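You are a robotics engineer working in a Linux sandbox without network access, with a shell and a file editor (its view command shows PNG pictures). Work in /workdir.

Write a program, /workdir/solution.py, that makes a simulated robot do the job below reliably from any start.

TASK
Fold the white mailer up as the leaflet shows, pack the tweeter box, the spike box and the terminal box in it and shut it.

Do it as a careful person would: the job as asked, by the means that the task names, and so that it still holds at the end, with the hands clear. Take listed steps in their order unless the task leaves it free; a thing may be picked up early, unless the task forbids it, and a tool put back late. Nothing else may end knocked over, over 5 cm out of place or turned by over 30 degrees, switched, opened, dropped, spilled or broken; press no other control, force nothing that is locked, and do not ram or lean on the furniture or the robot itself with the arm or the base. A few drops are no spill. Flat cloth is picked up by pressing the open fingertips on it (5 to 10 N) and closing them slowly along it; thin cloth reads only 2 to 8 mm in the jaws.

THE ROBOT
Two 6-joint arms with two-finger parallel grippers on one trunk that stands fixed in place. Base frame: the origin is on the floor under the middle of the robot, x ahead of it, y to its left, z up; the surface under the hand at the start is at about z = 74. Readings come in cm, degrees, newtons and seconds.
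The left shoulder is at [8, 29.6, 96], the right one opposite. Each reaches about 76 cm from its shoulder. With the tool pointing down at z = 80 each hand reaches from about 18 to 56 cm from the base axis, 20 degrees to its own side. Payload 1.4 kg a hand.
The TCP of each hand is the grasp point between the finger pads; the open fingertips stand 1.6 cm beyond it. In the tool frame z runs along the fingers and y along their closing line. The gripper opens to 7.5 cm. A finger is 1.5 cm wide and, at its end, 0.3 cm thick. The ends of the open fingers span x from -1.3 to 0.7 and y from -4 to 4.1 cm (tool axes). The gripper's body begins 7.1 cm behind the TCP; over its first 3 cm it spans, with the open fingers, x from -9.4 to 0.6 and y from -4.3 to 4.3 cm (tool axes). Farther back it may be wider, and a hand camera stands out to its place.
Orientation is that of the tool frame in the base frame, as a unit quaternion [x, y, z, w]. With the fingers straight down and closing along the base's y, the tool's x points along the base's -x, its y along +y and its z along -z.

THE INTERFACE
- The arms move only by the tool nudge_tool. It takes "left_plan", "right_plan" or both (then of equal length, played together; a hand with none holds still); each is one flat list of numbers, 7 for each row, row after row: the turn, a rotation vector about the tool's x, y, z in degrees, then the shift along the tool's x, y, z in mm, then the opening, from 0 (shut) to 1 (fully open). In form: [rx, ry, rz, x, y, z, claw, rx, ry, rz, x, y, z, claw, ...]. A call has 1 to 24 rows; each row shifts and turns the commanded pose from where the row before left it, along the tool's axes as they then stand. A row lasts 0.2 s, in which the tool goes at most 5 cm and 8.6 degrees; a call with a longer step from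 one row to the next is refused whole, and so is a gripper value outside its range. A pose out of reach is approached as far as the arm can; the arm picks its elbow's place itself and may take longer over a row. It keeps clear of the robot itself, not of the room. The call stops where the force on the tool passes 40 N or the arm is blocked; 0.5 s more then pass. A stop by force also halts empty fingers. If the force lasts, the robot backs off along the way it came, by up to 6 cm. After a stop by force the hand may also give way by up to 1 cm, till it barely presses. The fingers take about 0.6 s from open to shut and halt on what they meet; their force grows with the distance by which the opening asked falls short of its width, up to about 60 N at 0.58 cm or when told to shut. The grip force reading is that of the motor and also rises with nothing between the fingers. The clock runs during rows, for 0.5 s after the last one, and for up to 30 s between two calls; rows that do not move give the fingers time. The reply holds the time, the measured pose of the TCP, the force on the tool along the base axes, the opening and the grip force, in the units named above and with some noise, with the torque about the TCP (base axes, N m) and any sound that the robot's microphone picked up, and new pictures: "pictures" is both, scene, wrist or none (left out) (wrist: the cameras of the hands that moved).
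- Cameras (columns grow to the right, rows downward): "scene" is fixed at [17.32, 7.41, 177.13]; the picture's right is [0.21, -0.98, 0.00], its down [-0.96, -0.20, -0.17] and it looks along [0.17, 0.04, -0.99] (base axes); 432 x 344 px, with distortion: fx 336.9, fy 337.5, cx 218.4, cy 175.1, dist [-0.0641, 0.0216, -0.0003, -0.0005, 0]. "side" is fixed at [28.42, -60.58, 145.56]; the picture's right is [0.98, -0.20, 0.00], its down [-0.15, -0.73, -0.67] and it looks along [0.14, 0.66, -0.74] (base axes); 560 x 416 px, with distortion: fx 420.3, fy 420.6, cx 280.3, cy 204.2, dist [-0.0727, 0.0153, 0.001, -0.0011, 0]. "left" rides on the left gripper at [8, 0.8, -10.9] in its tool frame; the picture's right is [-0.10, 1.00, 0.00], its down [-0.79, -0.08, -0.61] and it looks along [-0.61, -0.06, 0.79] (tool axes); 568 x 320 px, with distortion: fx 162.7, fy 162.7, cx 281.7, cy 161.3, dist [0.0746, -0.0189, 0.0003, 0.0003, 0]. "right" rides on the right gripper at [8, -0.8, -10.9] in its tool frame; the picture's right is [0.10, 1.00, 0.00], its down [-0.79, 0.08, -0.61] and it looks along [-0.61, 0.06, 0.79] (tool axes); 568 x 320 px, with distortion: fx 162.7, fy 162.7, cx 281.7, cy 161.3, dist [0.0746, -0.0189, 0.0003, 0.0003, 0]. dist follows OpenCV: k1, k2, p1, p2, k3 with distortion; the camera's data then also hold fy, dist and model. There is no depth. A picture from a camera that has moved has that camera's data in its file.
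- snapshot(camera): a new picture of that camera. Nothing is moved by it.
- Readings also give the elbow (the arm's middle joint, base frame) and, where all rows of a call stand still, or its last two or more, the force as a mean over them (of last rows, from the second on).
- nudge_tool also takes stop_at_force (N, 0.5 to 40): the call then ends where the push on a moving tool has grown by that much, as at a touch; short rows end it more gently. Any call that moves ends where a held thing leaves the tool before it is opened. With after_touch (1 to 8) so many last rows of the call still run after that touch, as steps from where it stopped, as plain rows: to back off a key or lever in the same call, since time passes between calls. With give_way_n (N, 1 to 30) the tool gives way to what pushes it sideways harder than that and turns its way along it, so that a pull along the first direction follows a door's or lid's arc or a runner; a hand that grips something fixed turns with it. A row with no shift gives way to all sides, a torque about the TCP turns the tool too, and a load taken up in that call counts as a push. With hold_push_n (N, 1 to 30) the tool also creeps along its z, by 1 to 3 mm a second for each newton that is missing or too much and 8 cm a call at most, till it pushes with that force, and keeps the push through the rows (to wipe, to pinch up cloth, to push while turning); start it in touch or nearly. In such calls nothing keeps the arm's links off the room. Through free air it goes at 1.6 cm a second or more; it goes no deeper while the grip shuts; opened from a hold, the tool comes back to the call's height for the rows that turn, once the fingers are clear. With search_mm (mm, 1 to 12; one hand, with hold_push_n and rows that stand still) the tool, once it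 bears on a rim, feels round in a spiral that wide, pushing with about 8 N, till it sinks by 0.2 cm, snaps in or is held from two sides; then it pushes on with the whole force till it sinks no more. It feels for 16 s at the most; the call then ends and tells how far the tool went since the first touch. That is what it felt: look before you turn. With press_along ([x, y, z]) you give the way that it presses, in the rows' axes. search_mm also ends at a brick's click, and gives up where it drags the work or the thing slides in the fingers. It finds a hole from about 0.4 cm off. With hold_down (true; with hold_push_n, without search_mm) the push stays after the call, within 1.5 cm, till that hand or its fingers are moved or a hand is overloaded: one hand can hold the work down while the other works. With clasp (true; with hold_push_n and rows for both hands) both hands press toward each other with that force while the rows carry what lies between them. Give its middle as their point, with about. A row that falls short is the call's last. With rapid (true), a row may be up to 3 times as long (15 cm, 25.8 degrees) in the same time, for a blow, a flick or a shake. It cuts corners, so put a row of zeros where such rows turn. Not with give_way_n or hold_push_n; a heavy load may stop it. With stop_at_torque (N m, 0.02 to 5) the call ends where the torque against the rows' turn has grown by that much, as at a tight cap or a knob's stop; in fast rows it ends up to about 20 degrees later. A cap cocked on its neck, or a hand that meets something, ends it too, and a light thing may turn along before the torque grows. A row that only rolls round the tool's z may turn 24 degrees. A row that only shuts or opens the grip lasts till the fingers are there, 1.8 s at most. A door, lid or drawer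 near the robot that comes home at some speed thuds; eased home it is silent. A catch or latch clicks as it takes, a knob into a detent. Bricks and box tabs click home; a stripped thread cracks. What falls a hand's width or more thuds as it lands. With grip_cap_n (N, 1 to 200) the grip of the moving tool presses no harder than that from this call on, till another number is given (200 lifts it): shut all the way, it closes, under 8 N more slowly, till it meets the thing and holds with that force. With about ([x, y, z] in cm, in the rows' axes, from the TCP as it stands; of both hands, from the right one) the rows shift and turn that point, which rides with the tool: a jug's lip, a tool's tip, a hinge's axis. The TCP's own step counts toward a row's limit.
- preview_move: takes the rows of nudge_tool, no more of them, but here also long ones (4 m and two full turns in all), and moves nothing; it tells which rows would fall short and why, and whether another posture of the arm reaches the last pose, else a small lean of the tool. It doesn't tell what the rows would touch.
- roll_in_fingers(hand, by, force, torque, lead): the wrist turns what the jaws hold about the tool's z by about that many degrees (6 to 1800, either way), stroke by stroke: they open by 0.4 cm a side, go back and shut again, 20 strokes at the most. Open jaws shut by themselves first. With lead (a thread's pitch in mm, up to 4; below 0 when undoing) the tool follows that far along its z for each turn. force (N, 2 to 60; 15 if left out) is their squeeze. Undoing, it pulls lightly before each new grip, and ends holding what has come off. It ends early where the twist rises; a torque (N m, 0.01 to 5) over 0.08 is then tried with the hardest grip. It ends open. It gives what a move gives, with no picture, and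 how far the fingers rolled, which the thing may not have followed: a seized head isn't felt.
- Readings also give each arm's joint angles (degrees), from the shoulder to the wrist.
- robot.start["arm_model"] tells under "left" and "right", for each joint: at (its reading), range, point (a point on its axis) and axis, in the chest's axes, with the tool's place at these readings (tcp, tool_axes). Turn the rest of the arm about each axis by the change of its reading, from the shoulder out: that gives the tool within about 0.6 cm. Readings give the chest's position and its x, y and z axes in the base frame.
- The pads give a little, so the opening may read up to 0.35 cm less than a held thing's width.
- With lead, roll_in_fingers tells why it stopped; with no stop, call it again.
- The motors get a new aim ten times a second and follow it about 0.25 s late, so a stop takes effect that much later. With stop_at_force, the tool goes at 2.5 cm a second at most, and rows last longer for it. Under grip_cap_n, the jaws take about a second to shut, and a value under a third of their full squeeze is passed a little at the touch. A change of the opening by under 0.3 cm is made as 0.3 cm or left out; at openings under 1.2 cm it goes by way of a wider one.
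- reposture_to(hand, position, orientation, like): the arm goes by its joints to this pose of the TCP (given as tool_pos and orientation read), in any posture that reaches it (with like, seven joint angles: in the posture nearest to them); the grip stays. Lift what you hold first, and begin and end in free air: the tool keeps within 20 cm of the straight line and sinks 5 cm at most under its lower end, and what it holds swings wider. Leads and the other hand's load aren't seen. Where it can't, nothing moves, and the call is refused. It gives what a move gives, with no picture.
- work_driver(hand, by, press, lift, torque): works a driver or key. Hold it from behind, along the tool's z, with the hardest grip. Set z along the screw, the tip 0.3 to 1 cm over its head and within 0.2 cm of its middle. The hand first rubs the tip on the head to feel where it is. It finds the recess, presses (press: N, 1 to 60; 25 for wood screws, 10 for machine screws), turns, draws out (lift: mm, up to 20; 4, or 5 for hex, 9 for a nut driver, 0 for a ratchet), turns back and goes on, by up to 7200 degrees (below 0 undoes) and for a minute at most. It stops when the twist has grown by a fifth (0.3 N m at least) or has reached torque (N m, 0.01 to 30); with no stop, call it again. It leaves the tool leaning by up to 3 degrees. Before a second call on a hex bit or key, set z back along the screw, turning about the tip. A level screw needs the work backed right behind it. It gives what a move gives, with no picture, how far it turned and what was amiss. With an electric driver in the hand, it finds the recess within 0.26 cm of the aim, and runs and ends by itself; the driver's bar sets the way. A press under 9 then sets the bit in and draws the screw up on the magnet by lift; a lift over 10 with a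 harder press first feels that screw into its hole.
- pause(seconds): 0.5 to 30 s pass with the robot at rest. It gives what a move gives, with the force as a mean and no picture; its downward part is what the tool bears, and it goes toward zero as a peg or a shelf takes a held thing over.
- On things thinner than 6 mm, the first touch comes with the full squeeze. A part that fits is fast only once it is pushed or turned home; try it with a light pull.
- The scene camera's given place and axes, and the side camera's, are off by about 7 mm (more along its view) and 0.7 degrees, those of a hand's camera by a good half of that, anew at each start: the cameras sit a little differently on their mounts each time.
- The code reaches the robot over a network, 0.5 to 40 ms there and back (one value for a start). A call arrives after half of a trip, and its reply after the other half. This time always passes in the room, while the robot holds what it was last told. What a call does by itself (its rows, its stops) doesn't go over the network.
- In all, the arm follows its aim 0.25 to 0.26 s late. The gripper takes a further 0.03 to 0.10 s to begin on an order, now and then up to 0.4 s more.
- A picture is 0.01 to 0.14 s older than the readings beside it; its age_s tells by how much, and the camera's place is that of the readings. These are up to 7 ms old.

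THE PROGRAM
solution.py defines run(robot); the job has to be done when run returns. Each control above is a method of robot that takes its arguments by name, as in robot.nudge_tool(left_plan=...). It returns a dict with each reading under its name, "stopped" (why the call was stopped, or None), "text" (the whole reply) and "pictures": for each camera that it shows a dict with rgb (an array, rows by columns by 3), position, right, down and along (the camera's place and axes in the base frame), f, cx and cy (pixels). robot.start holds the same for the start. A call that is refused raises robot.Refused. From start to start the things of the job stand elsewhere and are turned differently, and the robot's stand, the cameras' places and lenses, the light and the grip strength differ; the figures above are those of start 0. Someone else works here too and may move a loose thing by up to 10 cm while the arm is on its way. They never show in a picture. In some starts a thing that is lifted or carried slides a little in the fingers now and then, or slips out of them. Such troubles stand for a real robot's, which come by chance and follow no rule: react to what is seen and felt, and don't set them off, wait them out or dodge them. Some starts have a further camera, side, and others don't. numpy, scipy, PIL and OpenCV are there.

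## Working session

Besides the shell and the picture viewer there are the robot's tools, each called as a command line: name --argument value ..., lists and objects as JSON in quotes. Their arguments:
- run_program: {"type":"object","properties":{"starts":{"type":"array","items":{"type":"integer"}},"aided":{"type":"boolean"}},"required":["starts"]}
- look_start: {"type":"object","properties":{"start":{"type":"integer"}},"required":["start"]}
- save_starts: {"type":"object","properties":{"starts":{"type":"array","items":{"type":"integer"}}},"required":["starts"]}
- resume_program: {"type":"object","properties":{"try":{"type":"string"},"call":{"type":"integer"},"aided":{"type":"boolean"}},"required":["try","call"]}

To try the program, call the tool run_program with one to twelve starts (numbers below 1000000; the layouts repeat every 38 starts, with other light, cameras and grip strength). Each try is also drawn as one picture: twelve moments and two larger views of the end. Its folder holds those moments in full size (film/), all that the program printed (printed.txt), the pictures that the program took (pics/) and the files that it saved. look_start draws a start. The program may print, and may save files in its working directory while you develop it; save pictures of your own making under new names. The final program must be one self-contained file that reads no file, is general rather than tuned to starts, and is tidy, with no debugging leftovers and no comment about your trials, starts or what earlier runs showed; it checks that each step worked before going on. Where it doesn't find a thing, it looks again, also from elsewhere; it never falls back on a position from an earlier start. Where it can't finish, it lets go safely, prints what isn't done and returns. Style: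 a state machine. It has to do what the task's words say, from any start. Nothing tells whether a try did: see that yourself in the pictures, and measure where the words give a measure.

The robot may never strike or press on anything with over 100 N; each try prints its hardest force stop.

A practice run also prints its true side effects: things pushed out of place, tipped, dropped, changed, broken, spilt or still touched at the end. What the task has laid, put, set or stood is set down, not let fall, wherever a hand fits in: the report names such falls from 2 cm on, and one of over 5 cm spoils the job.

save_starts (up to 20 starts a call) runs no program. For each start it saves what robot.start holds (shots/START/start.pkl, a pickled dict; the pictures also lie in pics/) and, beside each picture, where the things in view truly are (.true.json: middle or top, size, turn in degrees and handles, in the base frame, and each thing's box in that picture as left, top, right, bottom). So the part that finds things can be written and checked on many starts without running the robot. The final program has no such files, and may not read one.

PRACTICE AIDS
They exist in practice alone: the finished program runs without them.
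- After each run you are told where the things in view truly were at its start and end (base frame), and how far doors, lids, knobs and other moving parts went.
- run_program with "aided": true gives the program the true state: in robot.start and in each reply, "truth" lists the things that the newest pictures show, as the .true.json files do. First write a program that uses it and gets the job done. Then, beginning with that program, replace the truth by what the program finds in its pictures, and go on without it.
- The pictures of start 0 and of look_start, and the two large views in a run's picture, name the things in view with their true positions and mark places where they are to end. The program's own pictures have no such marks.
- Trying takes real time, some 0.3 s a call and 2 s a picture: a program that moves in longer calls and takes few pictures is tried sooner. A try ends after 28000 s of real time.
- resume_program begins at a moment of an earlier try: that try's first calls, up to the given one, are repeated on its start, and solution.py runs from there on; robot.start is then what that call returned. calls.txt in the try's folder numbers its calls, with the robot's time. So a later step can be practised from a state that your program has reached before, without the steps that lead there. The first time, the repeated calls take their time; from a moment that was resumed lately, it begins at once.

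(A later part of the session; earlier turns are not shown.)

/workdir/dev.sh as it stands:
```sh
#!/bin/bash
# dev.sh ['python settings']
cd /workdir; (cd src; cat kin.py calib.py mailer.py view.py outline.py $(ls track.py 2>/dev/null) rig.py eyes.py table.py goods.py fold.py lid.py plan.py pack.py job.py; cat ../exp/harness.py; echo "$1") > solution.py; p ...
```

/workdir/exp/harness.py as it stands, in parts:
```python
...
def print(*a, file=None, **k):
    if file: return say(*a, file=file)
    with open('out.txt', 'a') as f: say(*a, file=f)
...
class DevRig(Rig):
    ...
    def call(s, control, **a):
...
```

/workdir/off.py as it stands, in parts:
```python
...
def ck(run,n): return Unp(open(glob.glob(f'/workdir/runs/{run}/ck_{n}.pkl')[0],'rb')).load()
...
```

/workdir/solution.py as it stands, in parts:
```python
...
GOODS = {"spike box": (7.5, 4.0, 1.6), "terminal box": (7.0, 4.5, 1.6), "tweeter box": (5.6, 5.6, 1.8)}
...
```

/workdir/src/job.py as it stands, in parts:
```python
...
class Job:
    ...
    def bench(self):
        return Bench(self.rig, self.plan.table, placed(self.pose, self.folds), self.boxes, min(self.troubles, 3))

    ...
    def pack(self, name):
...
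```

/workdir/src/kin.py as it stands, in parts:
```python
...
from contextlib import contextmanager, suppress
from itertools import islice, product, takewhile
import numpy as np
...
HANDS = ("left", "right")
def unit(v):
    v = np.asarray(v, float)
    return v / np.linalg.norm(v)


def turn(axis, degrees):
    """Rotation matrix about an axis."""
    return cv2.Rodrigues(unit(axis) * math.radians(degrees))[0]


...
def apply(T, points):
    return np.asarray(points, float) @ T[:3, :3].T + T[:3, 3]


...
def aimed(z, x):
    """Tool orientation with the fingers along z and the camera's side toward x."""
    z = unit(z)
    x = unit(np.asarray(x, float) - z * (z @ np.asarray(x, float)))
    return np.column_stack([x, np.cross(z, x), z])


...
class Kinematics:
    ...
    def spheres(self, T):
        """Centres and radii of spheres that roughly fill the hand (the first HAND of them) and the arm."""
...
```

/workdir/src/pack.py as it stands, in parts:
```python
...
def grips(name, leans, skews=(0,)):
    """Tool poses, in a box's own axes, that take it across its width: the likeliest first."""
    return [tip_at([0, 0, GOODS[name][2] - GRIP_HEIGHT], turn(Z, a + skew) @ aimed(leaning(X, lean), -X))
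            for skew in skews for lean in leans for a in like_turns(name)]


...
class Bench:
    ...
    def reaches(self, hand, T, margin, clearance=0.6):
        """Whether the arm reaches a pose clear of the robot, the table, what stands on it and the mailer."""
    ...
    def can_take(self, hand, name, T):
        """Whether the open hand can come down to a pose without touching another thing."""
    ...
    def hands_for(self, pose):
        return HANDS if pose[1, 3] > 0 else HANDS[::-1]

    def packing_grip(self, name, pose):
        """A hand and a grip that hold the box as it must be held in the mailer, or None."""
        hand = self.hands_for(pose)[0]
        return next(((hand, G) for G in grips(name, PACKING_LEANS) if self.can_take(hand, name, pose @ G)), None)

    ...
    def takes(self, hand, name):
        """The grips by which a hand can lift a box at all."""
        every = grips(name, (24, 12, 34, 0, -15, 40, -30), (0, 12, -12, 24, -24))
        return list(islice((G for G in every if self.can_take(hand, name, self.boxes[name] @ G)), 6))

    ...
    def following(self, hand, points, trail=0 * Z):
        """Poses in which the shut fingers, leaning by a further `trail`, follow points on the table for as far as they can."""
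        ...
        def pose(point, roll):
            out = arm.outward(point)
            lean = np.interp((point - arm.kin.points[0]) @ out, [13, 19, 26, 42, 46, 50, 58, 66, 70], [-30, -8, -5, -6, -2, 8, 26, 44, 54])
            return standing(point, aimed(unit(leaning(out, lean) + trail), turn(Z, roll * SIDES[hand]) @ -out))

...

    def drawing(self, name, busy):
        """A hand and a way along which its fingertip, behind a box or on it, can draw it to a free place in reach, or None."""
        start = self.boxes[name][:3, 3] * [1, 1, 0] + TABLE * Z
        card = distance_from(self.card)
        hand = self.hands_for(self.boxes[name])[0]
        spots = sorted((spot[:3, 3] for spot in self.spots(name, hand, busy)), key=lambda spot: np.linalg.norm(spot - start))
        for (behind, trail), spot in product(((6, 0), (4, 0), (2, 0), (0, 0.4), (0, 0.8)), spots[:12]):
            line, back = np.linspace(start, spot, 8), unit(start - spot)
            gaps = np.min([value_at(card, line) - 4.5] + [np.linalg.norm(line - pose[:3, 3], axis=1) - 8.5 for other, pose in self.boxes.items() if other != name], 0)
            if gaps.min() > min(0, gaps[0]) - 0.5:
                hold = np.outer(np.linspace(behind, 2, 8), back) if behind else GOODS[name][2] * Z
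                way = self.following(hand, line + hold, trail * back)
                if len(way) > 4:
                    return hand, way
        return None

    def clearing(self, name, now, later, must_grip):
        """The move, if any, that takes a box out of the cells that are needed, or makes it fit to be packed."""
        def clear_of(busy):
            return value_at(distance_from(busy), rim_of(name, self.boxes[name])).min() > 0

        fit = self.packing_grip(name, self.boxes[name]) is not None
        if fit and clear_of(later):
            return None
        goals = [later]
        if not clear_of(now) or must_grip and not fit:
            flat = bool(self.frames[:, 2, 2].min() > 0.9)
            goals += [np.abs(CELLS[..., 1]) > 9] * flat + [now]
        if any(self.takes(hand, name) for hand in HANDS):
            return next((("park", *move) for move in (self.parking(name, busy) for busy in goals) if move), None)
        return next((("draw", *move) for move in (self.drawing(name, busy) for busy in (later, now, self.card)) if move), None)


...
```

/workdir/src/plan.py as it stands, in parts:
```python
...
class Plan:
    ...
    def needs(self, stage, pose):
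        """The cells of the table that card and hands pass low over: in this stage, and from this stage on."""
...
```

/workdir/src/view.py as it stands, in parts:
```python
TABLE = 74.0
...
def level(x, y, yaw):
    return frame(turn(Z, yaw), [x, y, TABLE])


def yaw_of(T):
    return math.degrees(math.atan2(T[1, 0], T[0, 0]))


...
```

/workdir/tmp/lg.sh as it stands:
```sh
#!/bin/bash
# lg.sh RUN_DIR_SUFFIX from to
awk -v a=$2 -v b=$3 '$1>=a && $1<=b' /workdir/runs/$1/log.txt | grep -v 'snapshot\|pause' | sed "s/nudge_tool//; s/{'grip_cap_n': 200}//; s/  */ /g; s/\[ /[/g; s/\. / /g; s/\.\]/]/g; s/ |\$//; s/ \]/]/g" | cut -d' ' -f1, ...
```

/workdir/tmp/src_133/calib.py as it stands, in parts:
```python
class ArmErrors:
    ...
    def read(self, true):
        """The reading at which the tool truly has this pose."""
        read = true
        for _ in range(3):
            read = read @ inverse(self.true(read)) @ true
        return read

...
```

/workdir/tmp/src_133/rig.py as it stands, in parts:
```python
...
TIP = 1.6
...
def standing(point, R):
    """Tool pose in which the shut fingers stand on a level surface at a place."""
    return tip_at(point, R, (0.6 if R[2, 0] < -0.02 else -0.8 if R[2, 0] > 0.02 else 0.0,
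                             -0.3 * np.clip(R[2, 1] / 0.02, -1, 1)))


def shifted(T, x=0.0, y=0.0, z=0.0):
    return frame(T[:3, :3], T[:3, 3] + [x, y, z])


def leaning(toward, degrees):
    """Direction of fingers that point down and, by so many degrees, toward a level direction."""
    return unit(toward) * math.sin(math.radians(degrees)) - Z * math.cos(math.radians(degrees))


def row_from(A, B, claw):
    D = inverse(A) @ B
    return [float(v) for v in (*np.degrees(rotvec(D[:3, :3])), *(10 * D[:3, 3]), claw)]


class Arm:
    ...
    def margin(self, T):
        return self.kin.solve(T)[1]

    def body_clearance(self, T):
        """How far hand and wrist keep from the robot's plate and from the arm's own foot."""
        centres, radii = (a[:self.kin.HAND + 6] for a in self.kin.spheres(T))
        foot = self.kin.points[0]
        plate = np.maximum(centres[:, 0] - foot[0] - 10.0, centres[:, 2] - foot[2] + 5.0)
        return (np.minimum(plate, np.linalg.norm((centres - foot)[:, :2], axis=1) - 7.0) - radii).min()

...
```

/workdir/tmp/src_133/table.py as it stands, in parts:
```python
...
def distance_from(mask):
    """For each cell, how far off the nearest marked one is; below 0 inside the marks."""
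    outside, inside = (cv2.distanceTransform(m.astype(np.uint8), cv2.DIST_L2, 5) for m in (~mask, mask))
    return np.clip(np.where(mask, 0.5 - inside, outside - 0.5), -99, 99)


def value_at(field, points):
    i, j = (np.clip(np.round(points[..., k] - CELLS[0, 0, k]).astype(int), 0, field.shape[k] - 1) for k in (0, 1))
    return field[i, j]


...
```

run_program --starts '[91,97]' --aided true

```text
start 91: the program ran to its end; ended at 282 s after 269 calls; force stops 0; side effects: none; picture: runs/147_start91/film.png
truly, at the start (base frame, cm): white mailer middle [33.0, 17.2, 74.1], turned -148.0 degrees; tweeter box middle [21.7, 39.7, 74.9], turned 135.0 degrees; white mailer inside top [33.3, 16.9, 74.3], turned -148.0 degrees; spike box middle [30.0, -25.3, 74.8], turned -4.0 degrees; terminal box middle [23.0, -12.7, 74.8], turned -76.0 degrees; white mailer front wall middle [28.0, 25.3, 74.1], turned to 0.0 degrees (shut 90.0, open 0.0); white mailer right lid wing middle [32.9, -5.1, 74.1], turned to 0.0 degrees (shut 90.0, open 0.0); white mailer right back ear middle [27.2, 2.6, 74.1], turned to 0.0 degrees (shut 90.0, open 0.0); white mailer left front ear middle [38.8, 31.9, 74.1], turned to -0.0 degrees (shut 90.0, open 0.0); white mailer left outer wall middle [44.9, 24.6, 74.1], turned to -0.0 degrees (shut 90.0, open 0.0); white mailer right wall top middle [17.7, 7.8, 74.1], turned to 0.0 degrees (shut 90.0, open 0.0); white mailer right outer wall middle [21.1, 9.9, 74.1], turned to -0.0 degrees (shut 90.0, open 0.0); white mailer right front ear middle [17.3, 18.6, 74.1], turned to -0.0 degrees (shut 90.0, open 0.0); white mailer right inner wall middle [14.4, 5.7, 74.1], turned to 0.0 degrees (shut 90.0, open 0.0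); white mailer back wall middle [38.1, 9.1, 74.1], turned to -0.0 degrees (shut 90.0, open 0.0); white mailer left wall top middle [48.3, 26.7, 74.1], turned to 0.0 degrees (shut 90.0, open 0.0)
truly, at the end (base frame, cm): white mailer middle [37.4, -2.5, 74.1], turned 2.0 degrees; tweeter box middle [30.2, 45.4, 74.9], turned -148.0 degrees; white mailer inside top [37.3, -2.1, 74.3], turned 2.0 degrees; spike box middle [53.0, -30.1, 74.8], turned 6.0 degrees; terminal box middle [16.8, -14.0, 74.8], turned -127.0 degrees; white mailer tuck flap middle [36.5, 25.5, 74.2], turned to 0.1 degrees (shut 90.0, open 0.0); white mailer lid middle [36.7, 16.5, 74.2], turned to -0.0 degrees (shut 90.0, open 0.0); red plug middle [38.8, -45.6, 74.7], turned -90.0 degrees; white mailer left lid wing middle [24.8, 16.1, 74.2], turned to 0.0 degrees (shut 90.0, open 0.0); white mailer front wall middle [37.7, -12.0, 74.2], turned to 0.0 degrees (shut 90.0, open 0.0); white mailer right lid wing middle [48.7, 16.8, 74.2], turned to 0.1 degrees (shut 90.0, open 0.0); white mailer left front ear middle [25.0, -12.3, 74.2], turned to 0.3 degrees (shut 90.0, open 0.0); red lead middle [26.4, -48.0, 74.3]; red plug middle [38.8, -50.4, 74.7], turned -90.0 degrees; white mailer back wall middle [37.0, 7.1, 74.2], turned to 0.0 degrees (shut 90.0, open 0.0); white mailer right front ear middle [50.3, -11.5, 74.2], turned to 0.1 degrees (shut 90.0, open 0.0)
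truly, parts that move: white mailer front wall turns from 90 (shut) to 0 (open) degrees: 0 at the start, 0 to 0.1 on the way, 0 at the end; white mailer right lid wing turns from 90 (shut) to 0 (open) degrees: 0 at the start, 0 to 0.1 on the way, 0.1 at the end; white mailer right back ear turns from 90 (shut) to 0 (open) degrees: 0 at the start, 0 to 0.1 on the way, 0.1 at the end; white mailer left front ear turns from 90 (shut) to 0 (open) degrees: -0 at the start, -0 to 0.4 on the way, 0.3 at the end; white mailer left outer wall turns from 90 (shut) to 0 (open) degrees: -0 at the start, -0 to -0 on the way, 0 at the end; white mailer right wall top turns from 90 (shut) to 0 (open) degrees: 0 at the start, 0 to 0.1 on the way, 0.1 at the end; white mailer right outer wall turns from 90 (shut) to 0 (open) degrees: -0 at the start, -0 to 0.4 on the way, 0.4 at the end; white mailer right front ear turns from 90 (shut) to 0 (open) degrees: -0 at the start, -0 to 0.1 on the way, 0.1 at the end
GIVE UP stop

start 97: the program ran to its end; ended at 229 s after 223 calls; force stops 0; side effects: none; picture: runs/147_start97/film.png
truly, at the start (base frame, cm): white mailer middle [26.9, 14.0, 74.1], turned -122.0 degrees; tweeter box middle [34.4, 53.5, 74.9], turned -172.0 degrees; white mailer inside top [27.2, 13.8, 74.3], turned -122.0 degrees; spike box middle [23.9, -18.8, 74.8], turned -10.0 degrees; terminal box middle [51.9, -22.2, 74.8], turned -167.0 degrees; white mailer right back ear middle [28.2, -1.7, 74.1], turned to 0.0 degrees (shut 90.0, open 0.0); white mailer left outer wall middle [34.2, 26.0, 74.1], turned to -0.0 degrees (shut 90.0, open 0.0); white mailer left front ear middle [25.5, 29.7, 74.1], turned to -0.0 degrees (shut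 90.0, open 0.0); white mailer left wall top middle [36.3, 29.3, 74.1], turned to 0.0 degrees (shut 90.0, open 0.0); white mailer right outer wall middle [19.5, 2.1, 74.1], turned to -0.0 degrees (shut 90.0, open 0.0); white mailer right wall top middle [17.4, -1.3, 74.1], turned to 0.0 degrees (shut 90.0, open 0.0); white mailer right lid wing middle [36.7, -6.1, 74.1], turned to 0.0 degrees (shut 90.0, open 0.0); white mailer left inner wall middle [38.4, 32.7, 74.1], turned to 0.0 degrees (shut 90.0, open 0.0); white mailer right inner wall middle [15.3, -4.6, 74.1], turned to 0.0 degrees (shut 90.0, open 0.0); white mailer front wall middle [18.7, 19.0, 74.1], turned to -0.0 degrees (shut 90.0, open 0.0); white mailer left back ear middle [41.5, 19.9, 74.1], turned to 0.0 degrees (shut 90.0, open 0.0)
truly, at the end (base frame, cm): white mailer middle [37.6, -2.3, 74.2], turned 2.0 degrees; tweeter box middle [34.4, 53.5, 74.9], turned -172.0 degrees; white mailer inside top [37.5, -1.9, 74.3], turned 2.0 degrees; spike box middle [60.0, -29.1, 74.8], turned 0.0 degrees; terminal box middle [51.9, -22.2, 74.8], turned -167.0 degrees; white mailer tuck flap middle [36.7, 25.7, 74.2], turned to 0.1 degrees (shut 90.0, open 0.0); white mailer lid middle [37.0, 16.6, 74.2], turned to -0.0 degrees (shut 90.0, open 0.0); red plug middle [38.9, -45.5, 74.7], turned -90.0 degrees; white mailer left lid wing middle [25.0, 16.3, 74.2], turned to 0.0 degrees (shut 90.0, open 0.0); white mailer front wall middle [37.8, -11.8, 74.2], turned to 0.0 degrees (shut 90.0, open 0.0); white mailer right lid wing middle [48.9, 17.0, 74.2], turned to 0.0 degrees (shut 90.0, open 0.0); white mailer left front ear middle [25.2, -12.1, 74.2], turned to 0.0 degrees (shut 90.0, open 0.0);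 red lead middle [26.4, -48.0, 74.3]; red plug middle [38.9, -50.3, 74.7], turned -90.0 degrees; white mailer back wall middle [37.3, 7.3, 74.2], turned to -0.0 degrees (shut 90.0, open 0.0); white mailer right front ear middle [50.5, -11.3, 74.2], turned to -0.0 degrees (shut 90.0, open 0.0)
truly, parts that move: white mailer right back ear turns from 90 (shut) to 0 (open) degrees: 0 at the start, 0 to 2.2 on the way, 0 at the end; white mailer left outer wall turns from 90 (shut) to 0 (open) degrees: -0 at the start, -0 to -0 on the way, -0 at the end; white mailer left front ear turns from 90 (shut) to 0 (open) degrees: -0 at the start, -0 to -0 on the way, 0 at the end; white mailer left wall top turns from 90 (shut) to 0 (open) degrees: 0 at the start, 0 to 0 on the way, 0 at the end; white mailer right outer wall turns from 90 (shut) to 0 (open) degrees: -0 at the start, -0 to 1.1 on the way, 0.5 at the end; white mailer right wall top turns from 90 (shut) to 0 (open) degrees: 0 at the start, 0 to 0.1 on the way, 0.1 at the end; white mailer right lid wing turns from 90 (shut) to 0 (open) degrees: 0 at the start, 0 to 0 on the way, 0 at the end; white mailer left inner wall turns from 90 (shut) to 0 (open) degrees: 0 at the start, 0 to 0 on the way, -0 at the end
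GIVE UP stop
```

```bash
cd /workdir; cat runs/147_start91/out.txt runs/147_start97/out.txt | cut -c1-180; tmp/lg.sh 147_start91 138 178 | cut -c1-170
```

```text
#0 survey  
   table 15.5 -34.5 73.5 (37.0 -3.0 0) (33.1 17.2 -148) ['scene', 'side']
#75 park spike right (31.0 -31.0 -2)
#139 park terminal right (60.0 -29.0 -179)
park: the terminal box has moved
#171 park spike right (53.0 -30.0 0)
#209 park tweeter left (30.0 45.0 32)
#233 turn_blank  
      moved to (30.7 7.5 -83)
    te now (17.0 -13.8 56)
#251 turn_blank  
      moved to (37.5 -2.4 2)
#269 raise_front  
GIVE UP stop
t=282 real 353
#0 survey  
   table 16.5 -33.5 73.5 (38.0 -3.0 0) (27.7 14.3 -122) ['scene', 'side']
#85 park spike right (34.0 -2.0 45)
#123 park spike right (61.0 -29.0 1)
#160 turn_blank  
      moved to (36.2 -2.6 -20)
#192 turn_blank  
      moved to (38.6 -2.0 2)
#223 raise_front  
GIVE UP stop
t=229 real 282
140 r [23.9 -12.1 79.6] z [-8 33] aim [23.8 -11.9 79.6] F [-0 0 1] g 7.5 | 
145 l [34.3 29 99.5] z [8 1] aim [34.3 29 99.7] F [-1 1 -2] g 7.5 | 
146 r [25 -16.2 93.6] z [-8 32] aim [24.8 -15.9 93.7] F [-1 -0 -1] g 7.5 | 
147 l [35.2 29 93.2] z [10 -0] aim [35.3 29 93.4] F [-1 0 -1] g 0.0 | r [35.2 -29.2 93.3] z [10 -0] aim [35.3 -29 93.4] F [-1 0 -1] g 0.0 | 
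153 r [22.5 40.7 19.3] z [-8 5] aim [22.4 40.5 19.4] F [0 -1 -0] g 7.5 | 
172 r [31.5 -31.3 79.7] z [12 2] aim [31.5 -31.1 79.6] F [0 0 1] g 7.5 | 
177 r [30.4 -31.3 75.1] z [12 2] aim [30.5 -31.1 75.2] F [-0 -1 2] g 7.5 | 
178 r [30.4 -31.1 74.7] z [12 2] aim [30.5 -30.9 74.7] F [1 -1 1] g 7.5 | 
```

View /workdir/runs/147_start91/film.png

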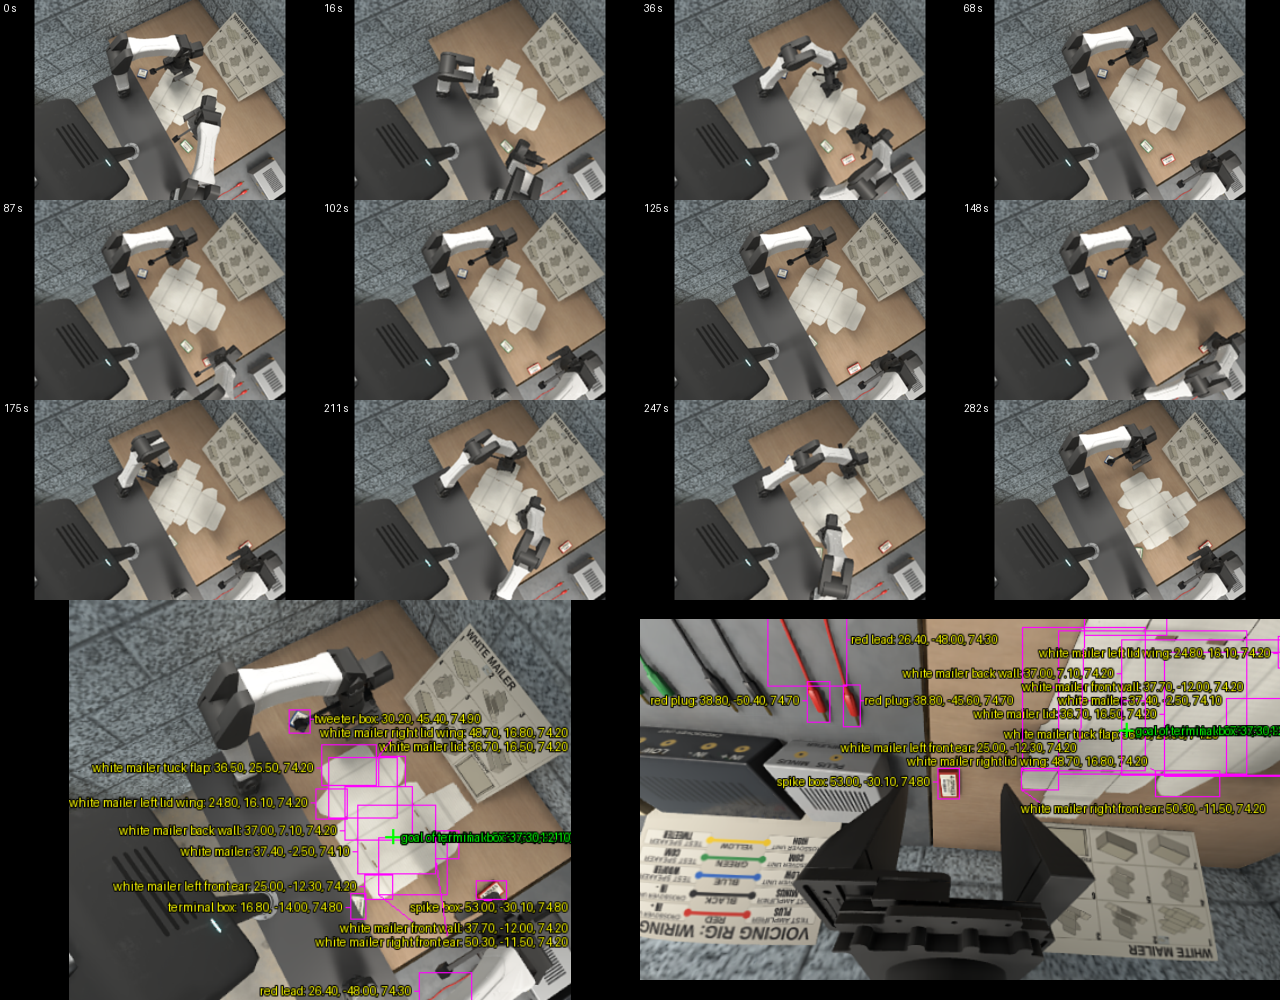

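```bash
cd /workdir; cat > tmp/b91c.py <<'E'
exec(open('/workdir/off.py').read())
job=ck('147_start91',171); job.rig.work=np.eye(4); job.rig.reachable=lambda *a: True; job.troubles=0
name='terminal box'; B=job.boxes[name]; print(B[:3,3],yaw_of(B),job.plan.table.front)
b=job.bench()
for hand in HANDS:
    arm=job.rig.arms[hand]; print(hand,arm.kin.points[0],len(b.takes(hand,name)))
    ok=[]
    for lean in range(-45,66,5):
        for skew in (0,12,-12,24,-24):
            for k,G in enumerate(grips(name,(lean,),(skew,))):
                T=B@G; r=arm.errors.read(T)
                if arm.margin(r)>0 and arm.body_clearance(r)>0: ok.append((lean,skew,k,round(arm.margin(r)),round(arm.body_clearance(r),1),b.can_take(hand,name,T)))
    print(ok)
    ok=[]
    for az in range(0,360,20):
        for lean in (20,30,40,50,60):
            for roll in (0,45,90,135,180,-45,-90,-135):
                d=turn(Z,az)@X
                T=standing(B[:3,3]+1.6*Z,aimed(leaning(d,lean),turn(Z,roll)@-d+0.01*Z)); r=arm.errors.read(T)
                if b.reaches(hand,T,4,1.4): ok.append((az,lean,roll,round(arm.margin(r)),round(arm.body_clearance(r),1)))
    print(len(ok),ok[:200])
E
python3 tmp/b91c.py | sed 's/np.float64//g; s/np.True_/T/g; s/np.False_/F/g' | cut -c1-3000
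```

```text
[16.47 -5.88 74.  ] -74.33333333333333 15.5
left [ 6.01 29.99 91.9 ] 0
[]
0 []
right [  6.01 -30.01  91.9 ] 0
[(-45, 24, 0, 38, (0.0), False), (65, 24, 1, 9, (0.1), False)]
0 []
```

```bash
cd /workdir; sed -n 88,135p src/kin.py; cat > tmp/t91.txt <<'E'
RESUME=('147_start91',171)
def MAIN(job):
    rig=job.rig; rig.work=np.eye(4); B=job.boxes['terminal box']
    for hand in ('right',):
        arm=rig.arms[hand]
        for x in (16.5,14):
          for az in (130,150,180):
            for lean in (15,30,45,60):
              for roll in (0,90,180,-90):
                d=turn(Z,az)@X
                T=standing([x,-6,75.6],aimed(leaning(d,lean),turn(Z,roll)@-d+0.01*Z)); r=arm.errors.read(T)
                if arm.margin(r)<2: continue
                plan=row_from(arm.command,shifted(r,x=12,z=5),0.0)+row_from(shifted(r,x=12,z=5),r,0.0)
                t=rig.call('preview_move',right_plan=plan)['text']
                c,ra=(a[:arm.kin.HAND+6] for a in arm.kin.spheres(r))
                foot=arm.kin.points[0]
                dd=np.linalg.norm(np.maximum(0,np.stack([c[:,0]-foot[0]-10,np.maximum(c[:,2]-foot[2]+5,83.5-c[:,2])],1)),axis=1)-ra
                print(x,az,lean,roll,'m%.0f c%.1f new%.1f'%(arm.margin(r),arm.body_clearance(r),dd.min()),re.sub(r'\s+',' ',t)[:170] if 'fall short' in t else 'ok')
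E
./dev.sh "$(cat tmp/t91.txt)"
```

```text
        self.points = apply(chest, np.array(model["point"])[self.USED])
        self.axes = np.array([unit(a) for a in np.array(model["axis"])[self.USED] @ chest[:3, :3].T])
        tool = Rot.from_matrix(np.array(model["tool_axes"]).T).as_matrix()
        self.tool = chest @ frame(tool, model["tcp"])
        p, a = self.points, self.axes
        wrist = p[5] + a[5] * ((p[4] - p[5]) @ a[5])
        self.wrist_in_tool = apply(inverse(self.tool), wrist)
        out = np.cross(a[1], Z)
        self.heading = math.degrees(math.atan2(out[1], out[0]))
        self.shoulder_out = (p[1] - p[0]) @ out
        self.lengths, self.slopes = [], []
        for v in (p[2] - p[1], p[3] - p[2], wrist - p[3]):
            self.lengths.append(math.hypot(v @ out, v[2]))
            self.slopes.append(math.degrees(math.atan2(v[2], v @ out)))
        self.swing_sign = 1.0 if a[4] @ out > 0 else -1.0

    def links(self, q):
        """The motion of each link away from the model's own posture."""
        T, out = np.eye(4), []
        for point, axis, change in zip(self.points, self.axes, q - self.at):
            T = T @ hinge(point, axis, change)
            out.append(T)
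        return out

    def forward(self, q):
        return self.links(q)[-1] @ self.tool

    def loaded(self, T, force, point):
        """The command under which the soft joints let the tool rest at T while it pushes at a point with a force."""
        q = self.solve(T)[0]
        L = self.links(q)
        torque = [np.cross(link[:3, :3] @ axis, point - apply(link, at)) @ force / 100
                  for link, axis, at in zip(L, self.axes, self.points)]
        return self.forward(q + np.degrees(torque / self.STIFFNESS)) @ inverse(L[-1] @ self.tool) @ T

    def spheres(self, T):
        """Centres and radii of spheres that roughly fill the hand (the first HAND of them) and the arm."""
        L, p = self.links(self.solve(T)[0]), self.points
        wrist, swing = apply(T, self.wrist_in_tool), apply(L[3], p[4])
        shoulder, elbow, pitch = apply(L[0], p[1]), apply(L[1], p[2]), apply(L[2], p[3])
        parts = [(apply(T, [[0, 0, 0.6], [-1.2, 0, -1.6], [4, 0, -11.8]]), 1.0),
                 (apply(T, [[-2.4, 0, -4], [8.3, 0, -11.3]]), 2.4),
                 (apply(T, [[x, y, -7.2] for x in (-7.2, -4.4, -1.6) for y in (-2.2, 2.2)]), 2.3),
                 (apply(T, [[-4.4, 0, -10.5], [-4.4, 0, -13.5]]), 3.0),
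                 (np.linspace(wrist, wrist + 1.45 * (swing - wrist), 3), 4.3), (np.linspace(pitch, swing, 3), 4.5),
                 (np.linspace(elbow, pitch, 8), 3.3), (np.linspace(shoulder, elbow, 7), 4.7)]
        return np.vstack([c for c, _ in parts]), np.concatenate([[r] * len(c) for c, r in parts])
```

resume_program --try "147_start91" --call 171 --aided true

```text
start 91: the program ran to its end; ended at 136 s after 64 calls; force stops 0; side effects: none; picture: runs/148_start91/film.png
truly, at the start (base frame, cm): white mailer middle [33.0, 17.2, 74.1], turned -148.0 degrees; tweeter box middle [21.7, 39.7, 74.9], turned 135.0 degrees; white mailer inside top [33.3, 16.9, 74.3], turned -148.0 degrees; spike box middle [30.0, -25.3, 74.8], turned -4.0 degrees; terminal box middle [23.0, -12.7, 74.8], turned -76.0 degrees; white mailer front wall middle [28.0, 25.3, 74.1], turned to 0.0 degrees (shut 90.0, open 0.0); white mailer right lid wing middle [32.9, -5.1, 74.1], turned to 0.0 degrees (shut 90.0, open 0.0); white mailer right back ear middle [27.2, 2.6, 74.1], turned to 0.0 degrees (shut 90.0, open 0.0); white mailer left front ear middle [38.8, 31.9, 74.1], turned to -0.0 degrees (shut 90.0, open 0.0); white mailer left outer wall middle [44.9, 24.6, 74.1], turned to -0.0 degrees (shut 90.0, open 0.0); white mailer right wall top middle [17.7, 7.8, 74.1], turned to 0.0 degrees (shut 90.0, open 0.0); white mailer right outer wall middle [21.1, 9.9, 74.1], turned to -0.0 degrees (shut 90.0, open 0.0); white mailer right front ear middle [17.3, 18.6, 74.1], turned to -0.0 degrees (shut 90.0, open 0.0); white mailer right inner wall middle [14.4, 5.7, 74.1], turned to 0.0 degrees (shut 90.0, open 0.0); white mailer back wall middle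 [38.1, 9.1, 74.1], turned to -0.0 degrees (shut 90.0, open 0.0); white mailer left wall top middle [48.3, 26.7, 74.1], turned to 0.0 degrees (shut 90.0, open 0.0)
truly, at the end (base frame, cm): white mailer middle [33.0, 17.2, 74.1], turned -148.0 degrees; tweeter box middle [21.7, 39.7, 74.9], turned 135.0 degrees; white mailer inside top [33.3, 16.9, 74.3], turned -148.0 degrees; spike box middle [30.4, -31.2, 74.8], turned -2.0 degrees; terminal box middle [16.5, -6.1, 74.8], turned -75.0 degrees; white mailer left front ear middle [38.8, 31.9, 74.1], turned to -0.0 degrees (shut 90.0, open 0.0); white mailer front wall middle [28.0, 25.3, 74.1], turned to 0.0 degrees (shut 90.0, open 0.0); white mailer left outer wall middle [44.9, 24.6, 74.1], turned to -0.0 degrees (shut 90.0, open 0.0); white mailer left wall top middle [48.3, 26.7, 74.1], turned to 0.0 degrees (shut 90.0, open 0.0); red plug middle [38.8, -45.6, 74.7], turned -90.0 degrees; white mailer left inner wall middle [51.7, 28.8, 74.1], turned to 0.0 degrees (shut 90.0, open 0.0); white mailer left back ear middle [48.7, 15.9, 74.1], turned to 0.0 degrees (shut 90.0, open 0.0); white mailer back wall middle [38.1, 9.1, 74.1], turned to -0.0 degrees (shut 90.0, open 0.0); red lead middle [26.4, -48.0, 74.3]; white mailer right front ear middle [17.3, 18.6, 74.1], turned to -0.0 degrees (shut 90.0, open 0.0); red plug middle [38.8, -50.4, 74.7], turned -90.0 degrees
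truly, parts that move: white mailer front wall turns from 90 (shut) to 0 (open) degrees: 0 at the start, 0 to 0 on the way, 0 at the end; white mailer right lid wing turns from 90 (shut) to 0 (open) degrees: 0 at the start, 0 to 0 on the way, 0 at the end; white mailer right back ear turns from 90 (shut) to 0 (open) degrees: 0 at the start, 0 to 0 on the way, 0 at the end; white mailer left front ear turns from 90 (shut) to 0 (open) degrees: -0 at the start, -0 to -0 on the way, -0 at the end; white mailer left outer wall turns from 90 (shut) to 0 (open) degrees: -0 at the start, -0 to -0 on the way, -0 at the end; white mailer right wall top turns from 90 (shut) to 0 (open) degrees: 0 at the start, 0 to 0 on the way, 0 at the end; white mailer right outer wall turns from 90 (shut) to 0 (open) degrees: -0 at the start, -0 to -0 on the way, -0 at the end; white mailer right front ear turns from 90 (shut) to 0 (open) degrees: -0 at the start, -0 to -0 on the way, -0 at the end
DONE
```

```bash
cd /workdir; cut -c1-200 runs/148_start91/out.txt | sed 's/Preview: nothing moved[^.]*\.//' | head -80; tail -5 runs/148_start91/out.txt
```

```text
16.5 130 15 0 m38 c-3.7 new-2.3 right hand would fall short: row 2 (row 2: the arm would meet the robot's body; short by 7.4 cm and 0.0 degrees; no clear posture reaches the last pose from here)
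16.5 130 15 180 m22 c-1.2 new-1.2 right hand would fall short: row 2 (row 2: the arm would meet the robot's body; short by 4.3 cm and 0.0 degrees; no clear posture reaches the last pose from here)
16.5 130 15 -90 m45 c-0.7 new-0.7 right hand would fall short: row 2 (row 2: the arm would meet the robot's body; short by 3.1 cm and 0.0 degrees; no clear posture reaches the last pose from here)
16.5 130 30 0 m33 c-3.0 new-2.3 right hand would fall short: row 2 (row 2: the arm would meet the robot's body; short by 5.9 cm and 0.0 degrees; no clear posture reaches the last pose from here)
16.5 130 30 180 m32 c-0.6 new0.2 right hand would fall short: row 2 (row 2: the arm would meet the robot's body; short by 3.5 cm and 0.0 degrees; no clear posture reaches the last pose from here)
16.5 130 30 -90 m43 c-2.0 new-2.0 right hand would fall short: row 2 (row 2: the arm would meet the robot's body; short by 2.5 cm and 0.0 degrees; no clear posture reaches the last pose from here)
16.5 130 45 0 m31 c-1.8 new-1.8 right hand would fall short: row 2 (row 2: the arm would meet the robot's body; short by 4.6 cm and 0.0 degrees; no clear posture reaches the last pose from here)
16.5 130 45 180 m37 c-0.3 new1.8 right hand would fall short: row 2 (row 2: the arm would meet the robot's body; short by 3.0 cm and 0.0 degrees; no clear posture reaches the last pose from here)
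16.5 130 45 -90 m42 c-2.0 new-2.0 right hand would fall short: row 2 (row 2: the arm would meet the robot's body; short by 2.3 cm and 0.0 degrees; no clear posture reaches the last pose from here)
16.5 130 60 0 m17 c-0.6 new-0.6 right hand would fall short: row 1, 2 (row 1: joint 6 at its end (1 is at the shoulder); short by 0.4 cm and 3.0 degrees; no clear posture reaches the last pose from he
16.5 130 60 180 m30 c0.1 new3.6 right hand would fall short: row 2 (row 2: the arm would meet the robot's body; short by 2.2 cm and 0.0 degrees; no clear posture reaches the last pose from here; it do
16.5 130 60 -90 m28 c-0.7 new-0.5 right hand would fall short: row 2 (row 2: the arm would meet the robot's body; short by 1.5 cm and 0.0 degrees; no clear posture reaches the last pose from here)
16.5 150 15 0 m32 c-3.6 new-2.3 right hand would fall short: row 2 (row 2: the arm would meet the robot's body; short by 7.0 cm and 0.0 degrees; no clear posture reaches the last pose from here)
16.5 150 15 180 m41 c-0.9 new0.1 right hand would fall short: row 2 (row 2: the arm would meet the robot's body; short by 2.9 cm and 0.0 degrees; no clear posture reaches the last pose from here)
16.5 150 15 -90 m51 c-0.7 new-0.7 right hand would fall short: row 2 (row 2: the arm would meet the robot's body; short by 3.9 cm and 0.0 degrees; no clear posture reaches the last pose from here)
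16.5 150 30 0 m21 c-2.4 new-2.3 right hand would fall short: row 2 (row 2: the arm would meet the robot's body; short by 5.0 cm and 0.0 degrees; no clear posture reaches the last pose from here)
16.5 150 30 180 m46 c-0.6 new1.9 right hand would fall short: row 2 (row 2: the arm would meet the robot's body; short by 2.2 cm and 0.0 degrees; no clear posture reaches the last pose from here)
16.5 150 30 -90 m53 c-0.2 new-0.1 right hand would fall short: row 2 (row 2: the arm would meet the robot's body; short by 3.5 cm and 0.0 degrees; no clear posture reaches the last pose from here)
16.5 150 45 0 m6 c-1.5 new-1.4 right hand would fall short: row 1, 2 (row 1: joint 6 at its end (1 is at the shoulder); short by 1.8 cm and 11.0 degrees; no clear posture reaches the last pose from he
16.5 150 45 180 m46 c-0.2 new3.5 right hand would fall short: row 2 (row 2: the arm would meet the robot's body; short by 1.2 cm and 0.0 degrees; no clear posture reaches the last pose from here; it d
16.5 150 45 -90 m44 c0.0 new2.2 right hand would fall short: row 2 (row 2: the arm would meet the robot's body; short by 2.9 cm and 0.0 degrees; no clear posture reaches the last pose from here)
16.5 150 60 180 m32 c0.3 new5.2 right hand would fall short: row 1 (row 1: joint 4 at its end (1 is at the shoulder); short by 1.9 cm and 6.0 degrees; another posture of the arm reaches the last pose)
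16.5 150 60 -90 m29 c0.4 new4.0 right hand would fall short: row 1, 2 (row 1: joint 4 at its end (1 is at the shoulder); short by 2.3 cm and 8.0 degrees; no clear posture reaches the last pose from he
16.5 180 15 180 m49 c-1.0 new1.5 right hand would fall short: row 2 (row 2: the arm would meet the robot's body; short by 0.4 cm and 0.0 degrees; no clear posture reaches the last pose from here; it d
16.5 180 15 -90 m47 c-1.6 new-1.6 right hand would fall short: row 2 (row 2: the arm would meet the robot's body; short by 4.2 cm and 0.0 degrees; no clear posture reaches the last pose from here)
16.5 180 30 180 m36 c-0.6 new2.7 ok
16.5 180 30 -90 m35 c-0.2 new0.8 right hand would fall short: row 2 (row 2: the arm would meet the robot's body; short by 3.7 cm and 0.0 degrees; no clear posture reaches the last pose from here)
16.5 180 45 180 m21 c-0.2 new4.0 right hand would fall short: row 1 (row 1: joint 4 at its end (1 is at the shoulder); short by 5.2 cm and 11.0 degrees; another posture of the arm reaches the last pos
16.5 180 45 -90 m19 c0.1 new3.1 right hand would fall short: row 1, 2 (row 1: joint 4 at its end (1 is at the shoulder); short by 4.4 cm and 18.0 degrees; no clear posture reaches the last pose from h
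16.5 180 60 90 m8 c0.4 new4.5 right hand would fall short: row 1, 2 (row 1: joint 4 at its end (1 is at the shoulder); short by 14.1 cm and 57.0 degrees; no clear posture reaches the last pose from he
16.5 180 60 180 m4 c0.4 new4.8 right hand would fall short: row 1, 2 (row 1: joint 4 at its end (1 is at the shoulder); short by 11.7 cm and 31.0 degrees; another posture of the arm reaches the last p
14 130 15 0 m35 c-5.0 new-2.3 right hand would fall short: row 2 (row 2: the arm would meet the robot's body; short by 9.6 cm and 0.0 degrees; no clear posture reaches the last pose from here)
14 130 15 180 m17 c-3.7 new-2.3 right hand would fall short: row 2 (row 2: the arm would meet the robot's body; short by 7.1 cm and 0.0 degrees; no clear posture reaches the last pose from here)
14 130 15 -90 m41 c-2.9 new-2.3 right hand would fall short: row 2 (row 2: the arm would meet the robot's body; short by 5.8 cm and 0.0 degrees; no clear posture reaches the last pose from here)
14 130 30 0 m29 c-4.0 new-2.3 right hand would fall short: row 2 (row 2: the arm would meet the robot's body; short by 8.2 cm and 0.0 degrees; no clear posture reaches the last pose from here)
14 130 30 180 m27 c-3.1 new-1.6 right hand would fall short: row 2 (row 2: the arm would meet the robot's body; short by 6.5 cm and 0.0 degrees; no clear posture reaches the last pose from here)
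14 130 30 -90 m38 c-2.7 new-2.0 right hand would fall short: row 2 (row 2: the arm would meet the robot's body; short by 5.6 cm and 0.0 degrees; no clear posture reaches the last pose from here)
14 130 45 0 m26 c-3.8 new-2.3 right hand would fall short: row 2 (row 2: the arm would meet the robot's body; short by 7.0 cm and 0.0 degrees; no clear posture reaches the last pose from here)
14 130 45 180 m30 c-2.8 new0.1 right hand would fall short: row 2 (row 2: the arm would meet the robot's body; short by 6.4 cm and 0.0 degrees; no clear posture reaches the last pose from here)
14 130 45 -90 m38 c-4.0 new-2.4 right hand would fall short: row 2 (row 2: the arm would meet the robot's body; short by 5.0 cm and 0.0 degrees; no clear posture reaches the last pose from here)
14 130 60 0 m24 c-2.5 new-2.3 right hand would fall short: row 2 (row 2: the arm would meet the robot's body; short by 6.3 cm and 0.0 degrees; no clear posture reaches the last pose from here)
14 130 60 180 m29 c-2.4 new2.0 right hand would fall short: row 2 (row 2: the arm would meet the robot's body; short by 6.1 cm and 0.0 degrees; no clear posture reaches the last pose from here; it doe
14 130 60 -90 m28 c-3.2 new-1.6 right hand would fall short: row 2 (row 2: the arm would meet the robot's body; short by 4.2 cm and 0.0 degrees; no clear posture reaches the last pose from here)
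14 150 15 0 m37 c-5.3 new-2.3 right hand would fall short: row 2 (row 2: the arm would meet the robot's body; short by 9.1 cm and 0.0 degrees; no clear posture reaches the last pose from here)
14 150 15 180 m37 c-3.4 new-2.3 right hand would fall short: row 2 (row 2: the arm would meet the robot's body; short by 5.8 cm and 0.0 degrees; no clear posture reaches the last pose from here)
14 150 15 -90 m47 c-3.2 new-2.3 right hand would fall short: row 2 (row 2: the arm would meet the robot's body; short by 6.6 cm and 0.0 degrees; no clear posture reaches the last pose from here)
14 150 30 0 m26 c-4.0 new-2.3 right hand would fall short: row 2 (row 2: the arm would meet the robot's body; short by 7.3 cm and 0.0 degrees; no clear posture reaches the last pose from here)
14 150 30 180 m41 c-3.1 new-0.6 right hand would fall short: row 2 (row 2: the arm would meet the robot's body; short by 5.5 cm and 0.0 degrees; no clear posture reaches the last pose from here)
14 150 30 -90 m49 c-2.7 new-1.9 right hand would fall short: row 2 (row 2: the arm would meet the robot's body; short by 6.2 cm and 0.0 degrees; no clear posture reaches the last pose from here)
14 150 45 0 m11 c-2.7 new-2.3 right hand would fall short: row 1, 2 (row 1: joint 6 at its end (1 is at the shoulder); short by 1.3 cm and 8.0 degrees; no clear posture reaches the last pose from here
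14 150 45 180 m47 c-2.7 new1.4 right hand would fall short: row 2 (row 2: the arm would meet the robot's body; short by 5.4 cm and 0.0 degrees; no clear posture reaches the last pose from here)
14 150 45 -90 m44 c-2.5 new-0.3 right hand would fall short: row 2 (row 2: the arm would meet the robot's body; short by 5.5 cm and 0.0 degrees; no clear posture reaches the last pose from here)
14 150 60 180 m37 c-2.2 new3.4 right hand would fall short: row 2 (row 2: the arm would meet the robot's body; short by 5.0 cm and 0.0 degrees; no clear posture reaches the last pose from here; it doe
14 150 60 -90 m33 c-2.1 new1.5 right hand would fall short: row 1, 2 (row 1: joint 4 at its end (1 is at the shoulder); short by 0.4 cm and 2.0 degrees; no clear posture reaches the last pose from her
14 180 15 0 m7 c-5.6 new-2.3 right hand would fall short: row 1, 2 (row 1: joint 6 at its end (1 is at the shoulder); short by 13.4 cm and 86.0 degrees; no clear posture reaches the last pose from he
14 180 15 180 m49 c-3.5 new-1.0 right hand would fall short: row 2 (row 2: the arm would meet the robot's body; short by 3.6 cm and 0.0 degrees; no clear posture reaches the last pose from here)
14 180 15 -90 m50 c-4.1 new-2.3 right hand would fall short: row 2 (row 2: the arm would meet the robot's body; short by 6.9 cm and 0.0 degrees; no clear posture reaches the last pose from here)
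14 180 30 180 m40 c-3.1 new1.1 right hand would fall short: row 2 (row 2: the arm would meet the robot's body; short by 3.0 cm and 0.0 degrees; no clear posture reaches the last pose from here)
14 180 30 -90 m39 c-2.7 new-1.7 right hand would fall short: row 2 (row 2: the arm would meet the robot's body; short by 6.3 cm and 0.0 degrees; no clear posture reaches the last pose from here)
14 180 45 180 m26 c-2.7 new2.8 right hand would fall short: row 1, 2 (row 1: joint 4 at its end (1 is at the shoulder); short by 2.5 cm and 5.0 degrees; no clear posture reaches the last pose from her
14 180 45 -90 m24 c-2.4 new0.6 right hand would fall short: row 1, 2 (row 1: joint 4 at its end (1 is at the shoulder); short by 2.3 cm and 9.0 degrees; no clear posture reaches the last pose from her
14 180 60 90 m8 c-2.1 new2.6 right hand would fall short: row 1, 2 (row 1: joint 4 at its end (1 is at the shoulder); short by 13.3 cm and 53.0 degrees; no clear posture reaches the last pose from he
14 180 60 180 m10 c-2.1 new4.4 right hand would fall short: row 1, 2 (row 1: joint 4 at its end (1 is at the shoulder); short by 10.4 cm and 27.0 degrees; no clear posture reaches the last pose from h
14 180 60 -90 m6 c-2.0 new2.6 right hand would fall short: row 1, 2 (row 1: joint 4 at its end (1 is at the shoulder); short by 8.3 cm and 34.0 degrees; no clear posture reaches the last pose from her
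DONE
t=132 real 11
14 180 60 90 m8 c-2.1 new2.6 right hand would fall short: row 1, 2 (row 1: joint 4 at its end (1 is at the shoulder); short by 13.3 cm and 53.0 degrees; no clear posture reaches the last pose from he
14 180 60 180 m10 c-2.1 new4.4 right hand would fall short: row 1, 2 (row 1: joint 4 at its end (1 is at the shoulder); short by 10.4 cm and 27.0 degrees; no clear posture reaches the last pose from he
14 180 60 -90 m6 c-2.0 new2.6 right hand would fall short: row 1, 2 (row 1: joint 4 at its end (1 is at the shoulder); short by 8.3 cm and 34.0 degrees; no clear posture reaches the last pose from her
DONE
t=132 real 11
```

```bash
cd /workdir; python3 - <<'E'
p='src/pack.py'; s=open(p).read()
a=s.index('    def drawing('); b=s.index('    def clearing(')
s=s[:a]+'''    def drawing(self, name, busy):
        """A hand and a way along which its fingertip, behind a box or on it, can draw it to a free place in reach, or None."""
        start, top = self.boxes[name][:3, 3] * [1, 1, 0] + TABLE * Z, GOODS[name][2] * Z
        card, hand = distance_from(self.card), self.hands_for(self.boxes[name])[0]
        others = [pose[:3, 3] for other, pose in self.boxes.items() if other != name]

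        def free(line):
            gaps = np.min([value_at(card, line) - 4.5] + [np.linalg.norm(line - other, axis=1) - 8.5 for other in others], 0)
            return gaps.min() > min(0, gaps[0]) - 0.5

        def touches(line):
            back = unit(line[0] - line[-1])
            return [*((line + np.outer(np.linspace(behind, 2, 8), back), 0 * Z) for behind in (6, 4, 2)),
                    (line + top, 0.4 * back), (line + top, 0.8 * back), (line + top + 1.6 * X, -0.7 * X)]

        spots = sorted((spot[:3, 3] for spot in self.spots(name, hand, busy)), key=lambda spot: np.linalg.norm(spot - start))
        lines = islice(filter(free, (np.linspace(start, spot, 8) for spot in spots)), 10)
        ways = (self.following(hand, *touch) for alike in zip(*map(touches, lines)) for touch in alike)
        return next(((hand, way) for way in ways if len(way) > 4), None)

'''+s[b:]
open(p,'w').write(s)
E
sed -i 's/^from itertools import islice, product, takewhile/from itertools import islice, takewhile/' src/kin.py
cat > tmp/b91d.py <<'E'
exec(open('/workdir/off.py').read())
job=ck('147_start91',171); job.rig.work=np.eye(4); job.rig.reachable=lambda *a: True; job.troubles=0
name='terminal box'; B=job.boxes[name]; job.boxes={name:B,**job.boxes}
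def show():
    t=time.time(); b=job.bench(); m=b.clearing(name,*job.plan.needs('turning',job.pose),False)
    if not m: print('  none',job.bench().packing_grip(name,job.boxes[name]) is not None,'%.1f'%(time.time()-t)); return
    if m[0]=='draw':
        way=m[2]; arm=job.rig.arms[m[1]]; print('  draw',m[1],len(way),apply(way[0],[0,0,TIP]),apply(way[-1],[0,0,TIP]),way[0][:3,2],'c%.1f %.1f'%(arm.body_clearance(arm.errors.read(way[0])),time.time()-t))
    else: print('  ',m[0],'%.1f'%(time.time()-t))
show()
for x in (16.5,17.5,19,21):
  for y in (-32,-22,-14,-6,38,46):
    job.boxes[name]=level(x,y,-75); print(x,y,end=''); show()
E
python3 tmp/b91d.py
```

```text
  none False 2.1
16.5 -32  none False 1.1
16.5 -22  draw right 5 [ 17.64 -21.38  75.97] [ 34.03 -22.41  75.87] [-0.74 -0.16 -0.65] c1.5 1.3
16.5 -14  draw right 5 [ 17.87 -14.03  75.79] [ 29.97 -20.95  75.95] [-0.62 -0.08 -0.78] c1.5 3.2
16.5 -6  draw right 5 [17.73 -5.5  75.84] [ 30.02 -17.57  75.91] [-0.59 -0.06 -0.8 ] c1.4 2.5
16.5 38  none False 0.4
16.5 46  none False 4.3
17.5 -32  none False 1.9
17.5 -22  draw right 8 [ 17.47 -22.69  76.1 ] [ 27.77 -17.69  76.05] [-0.71 -0.39 -0.59] c1.4 3.5
17.5 -14  draw right 6 [ 18.48 -13.61  76.05] [ 33.36 -21.14  75.88] [-0.62 -0.08 -0.78] c2.1 3.7
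17.5 -6  draw right 6 [18.43 -5.77 76.08] [ 33.33 -18.89  75.9 ] [-0.6  -0.06 -0.8 ] c2.1 2.5
17.5 38  draw left 8 [18.65 38.63 75.96] [22.93 63.22 76.08] [-0.73 -0.14 -0.67] c1.8 0.5
17.5 46  draw left 8 [18.5  45.65 76.1 ] [22.93 53.2  76.09] [-0.62 -0.08 -0.78] c1.5 1.8
19 -32  draw right 8 [ 18.41 -32.24  76.17] [ 29.55 -18.62  75.97] [-0.63 -0.21 -0.75] c2.2 1.4
19 -22  none False 1.6
19 -14   park 2.0
19 -6  none False 4.2
19 38  draw left 8 [19.99 38.09 76.19] [22.92 57.12 76.1 ] [-0.7  -0.1  -0.71] c3.1 1.0
19 46   park 1.2
21 -32  none False 1.7
21 -22   park 0.8
21 -14   park 0.7
21 -6   park 0.7
21 38  draw left 8 [18.8  31.71 74.35] [25.25 53.25 74.07] [-0.46 -0.08 -0.88] c1.8 0.4
21 46   park 0.9
```

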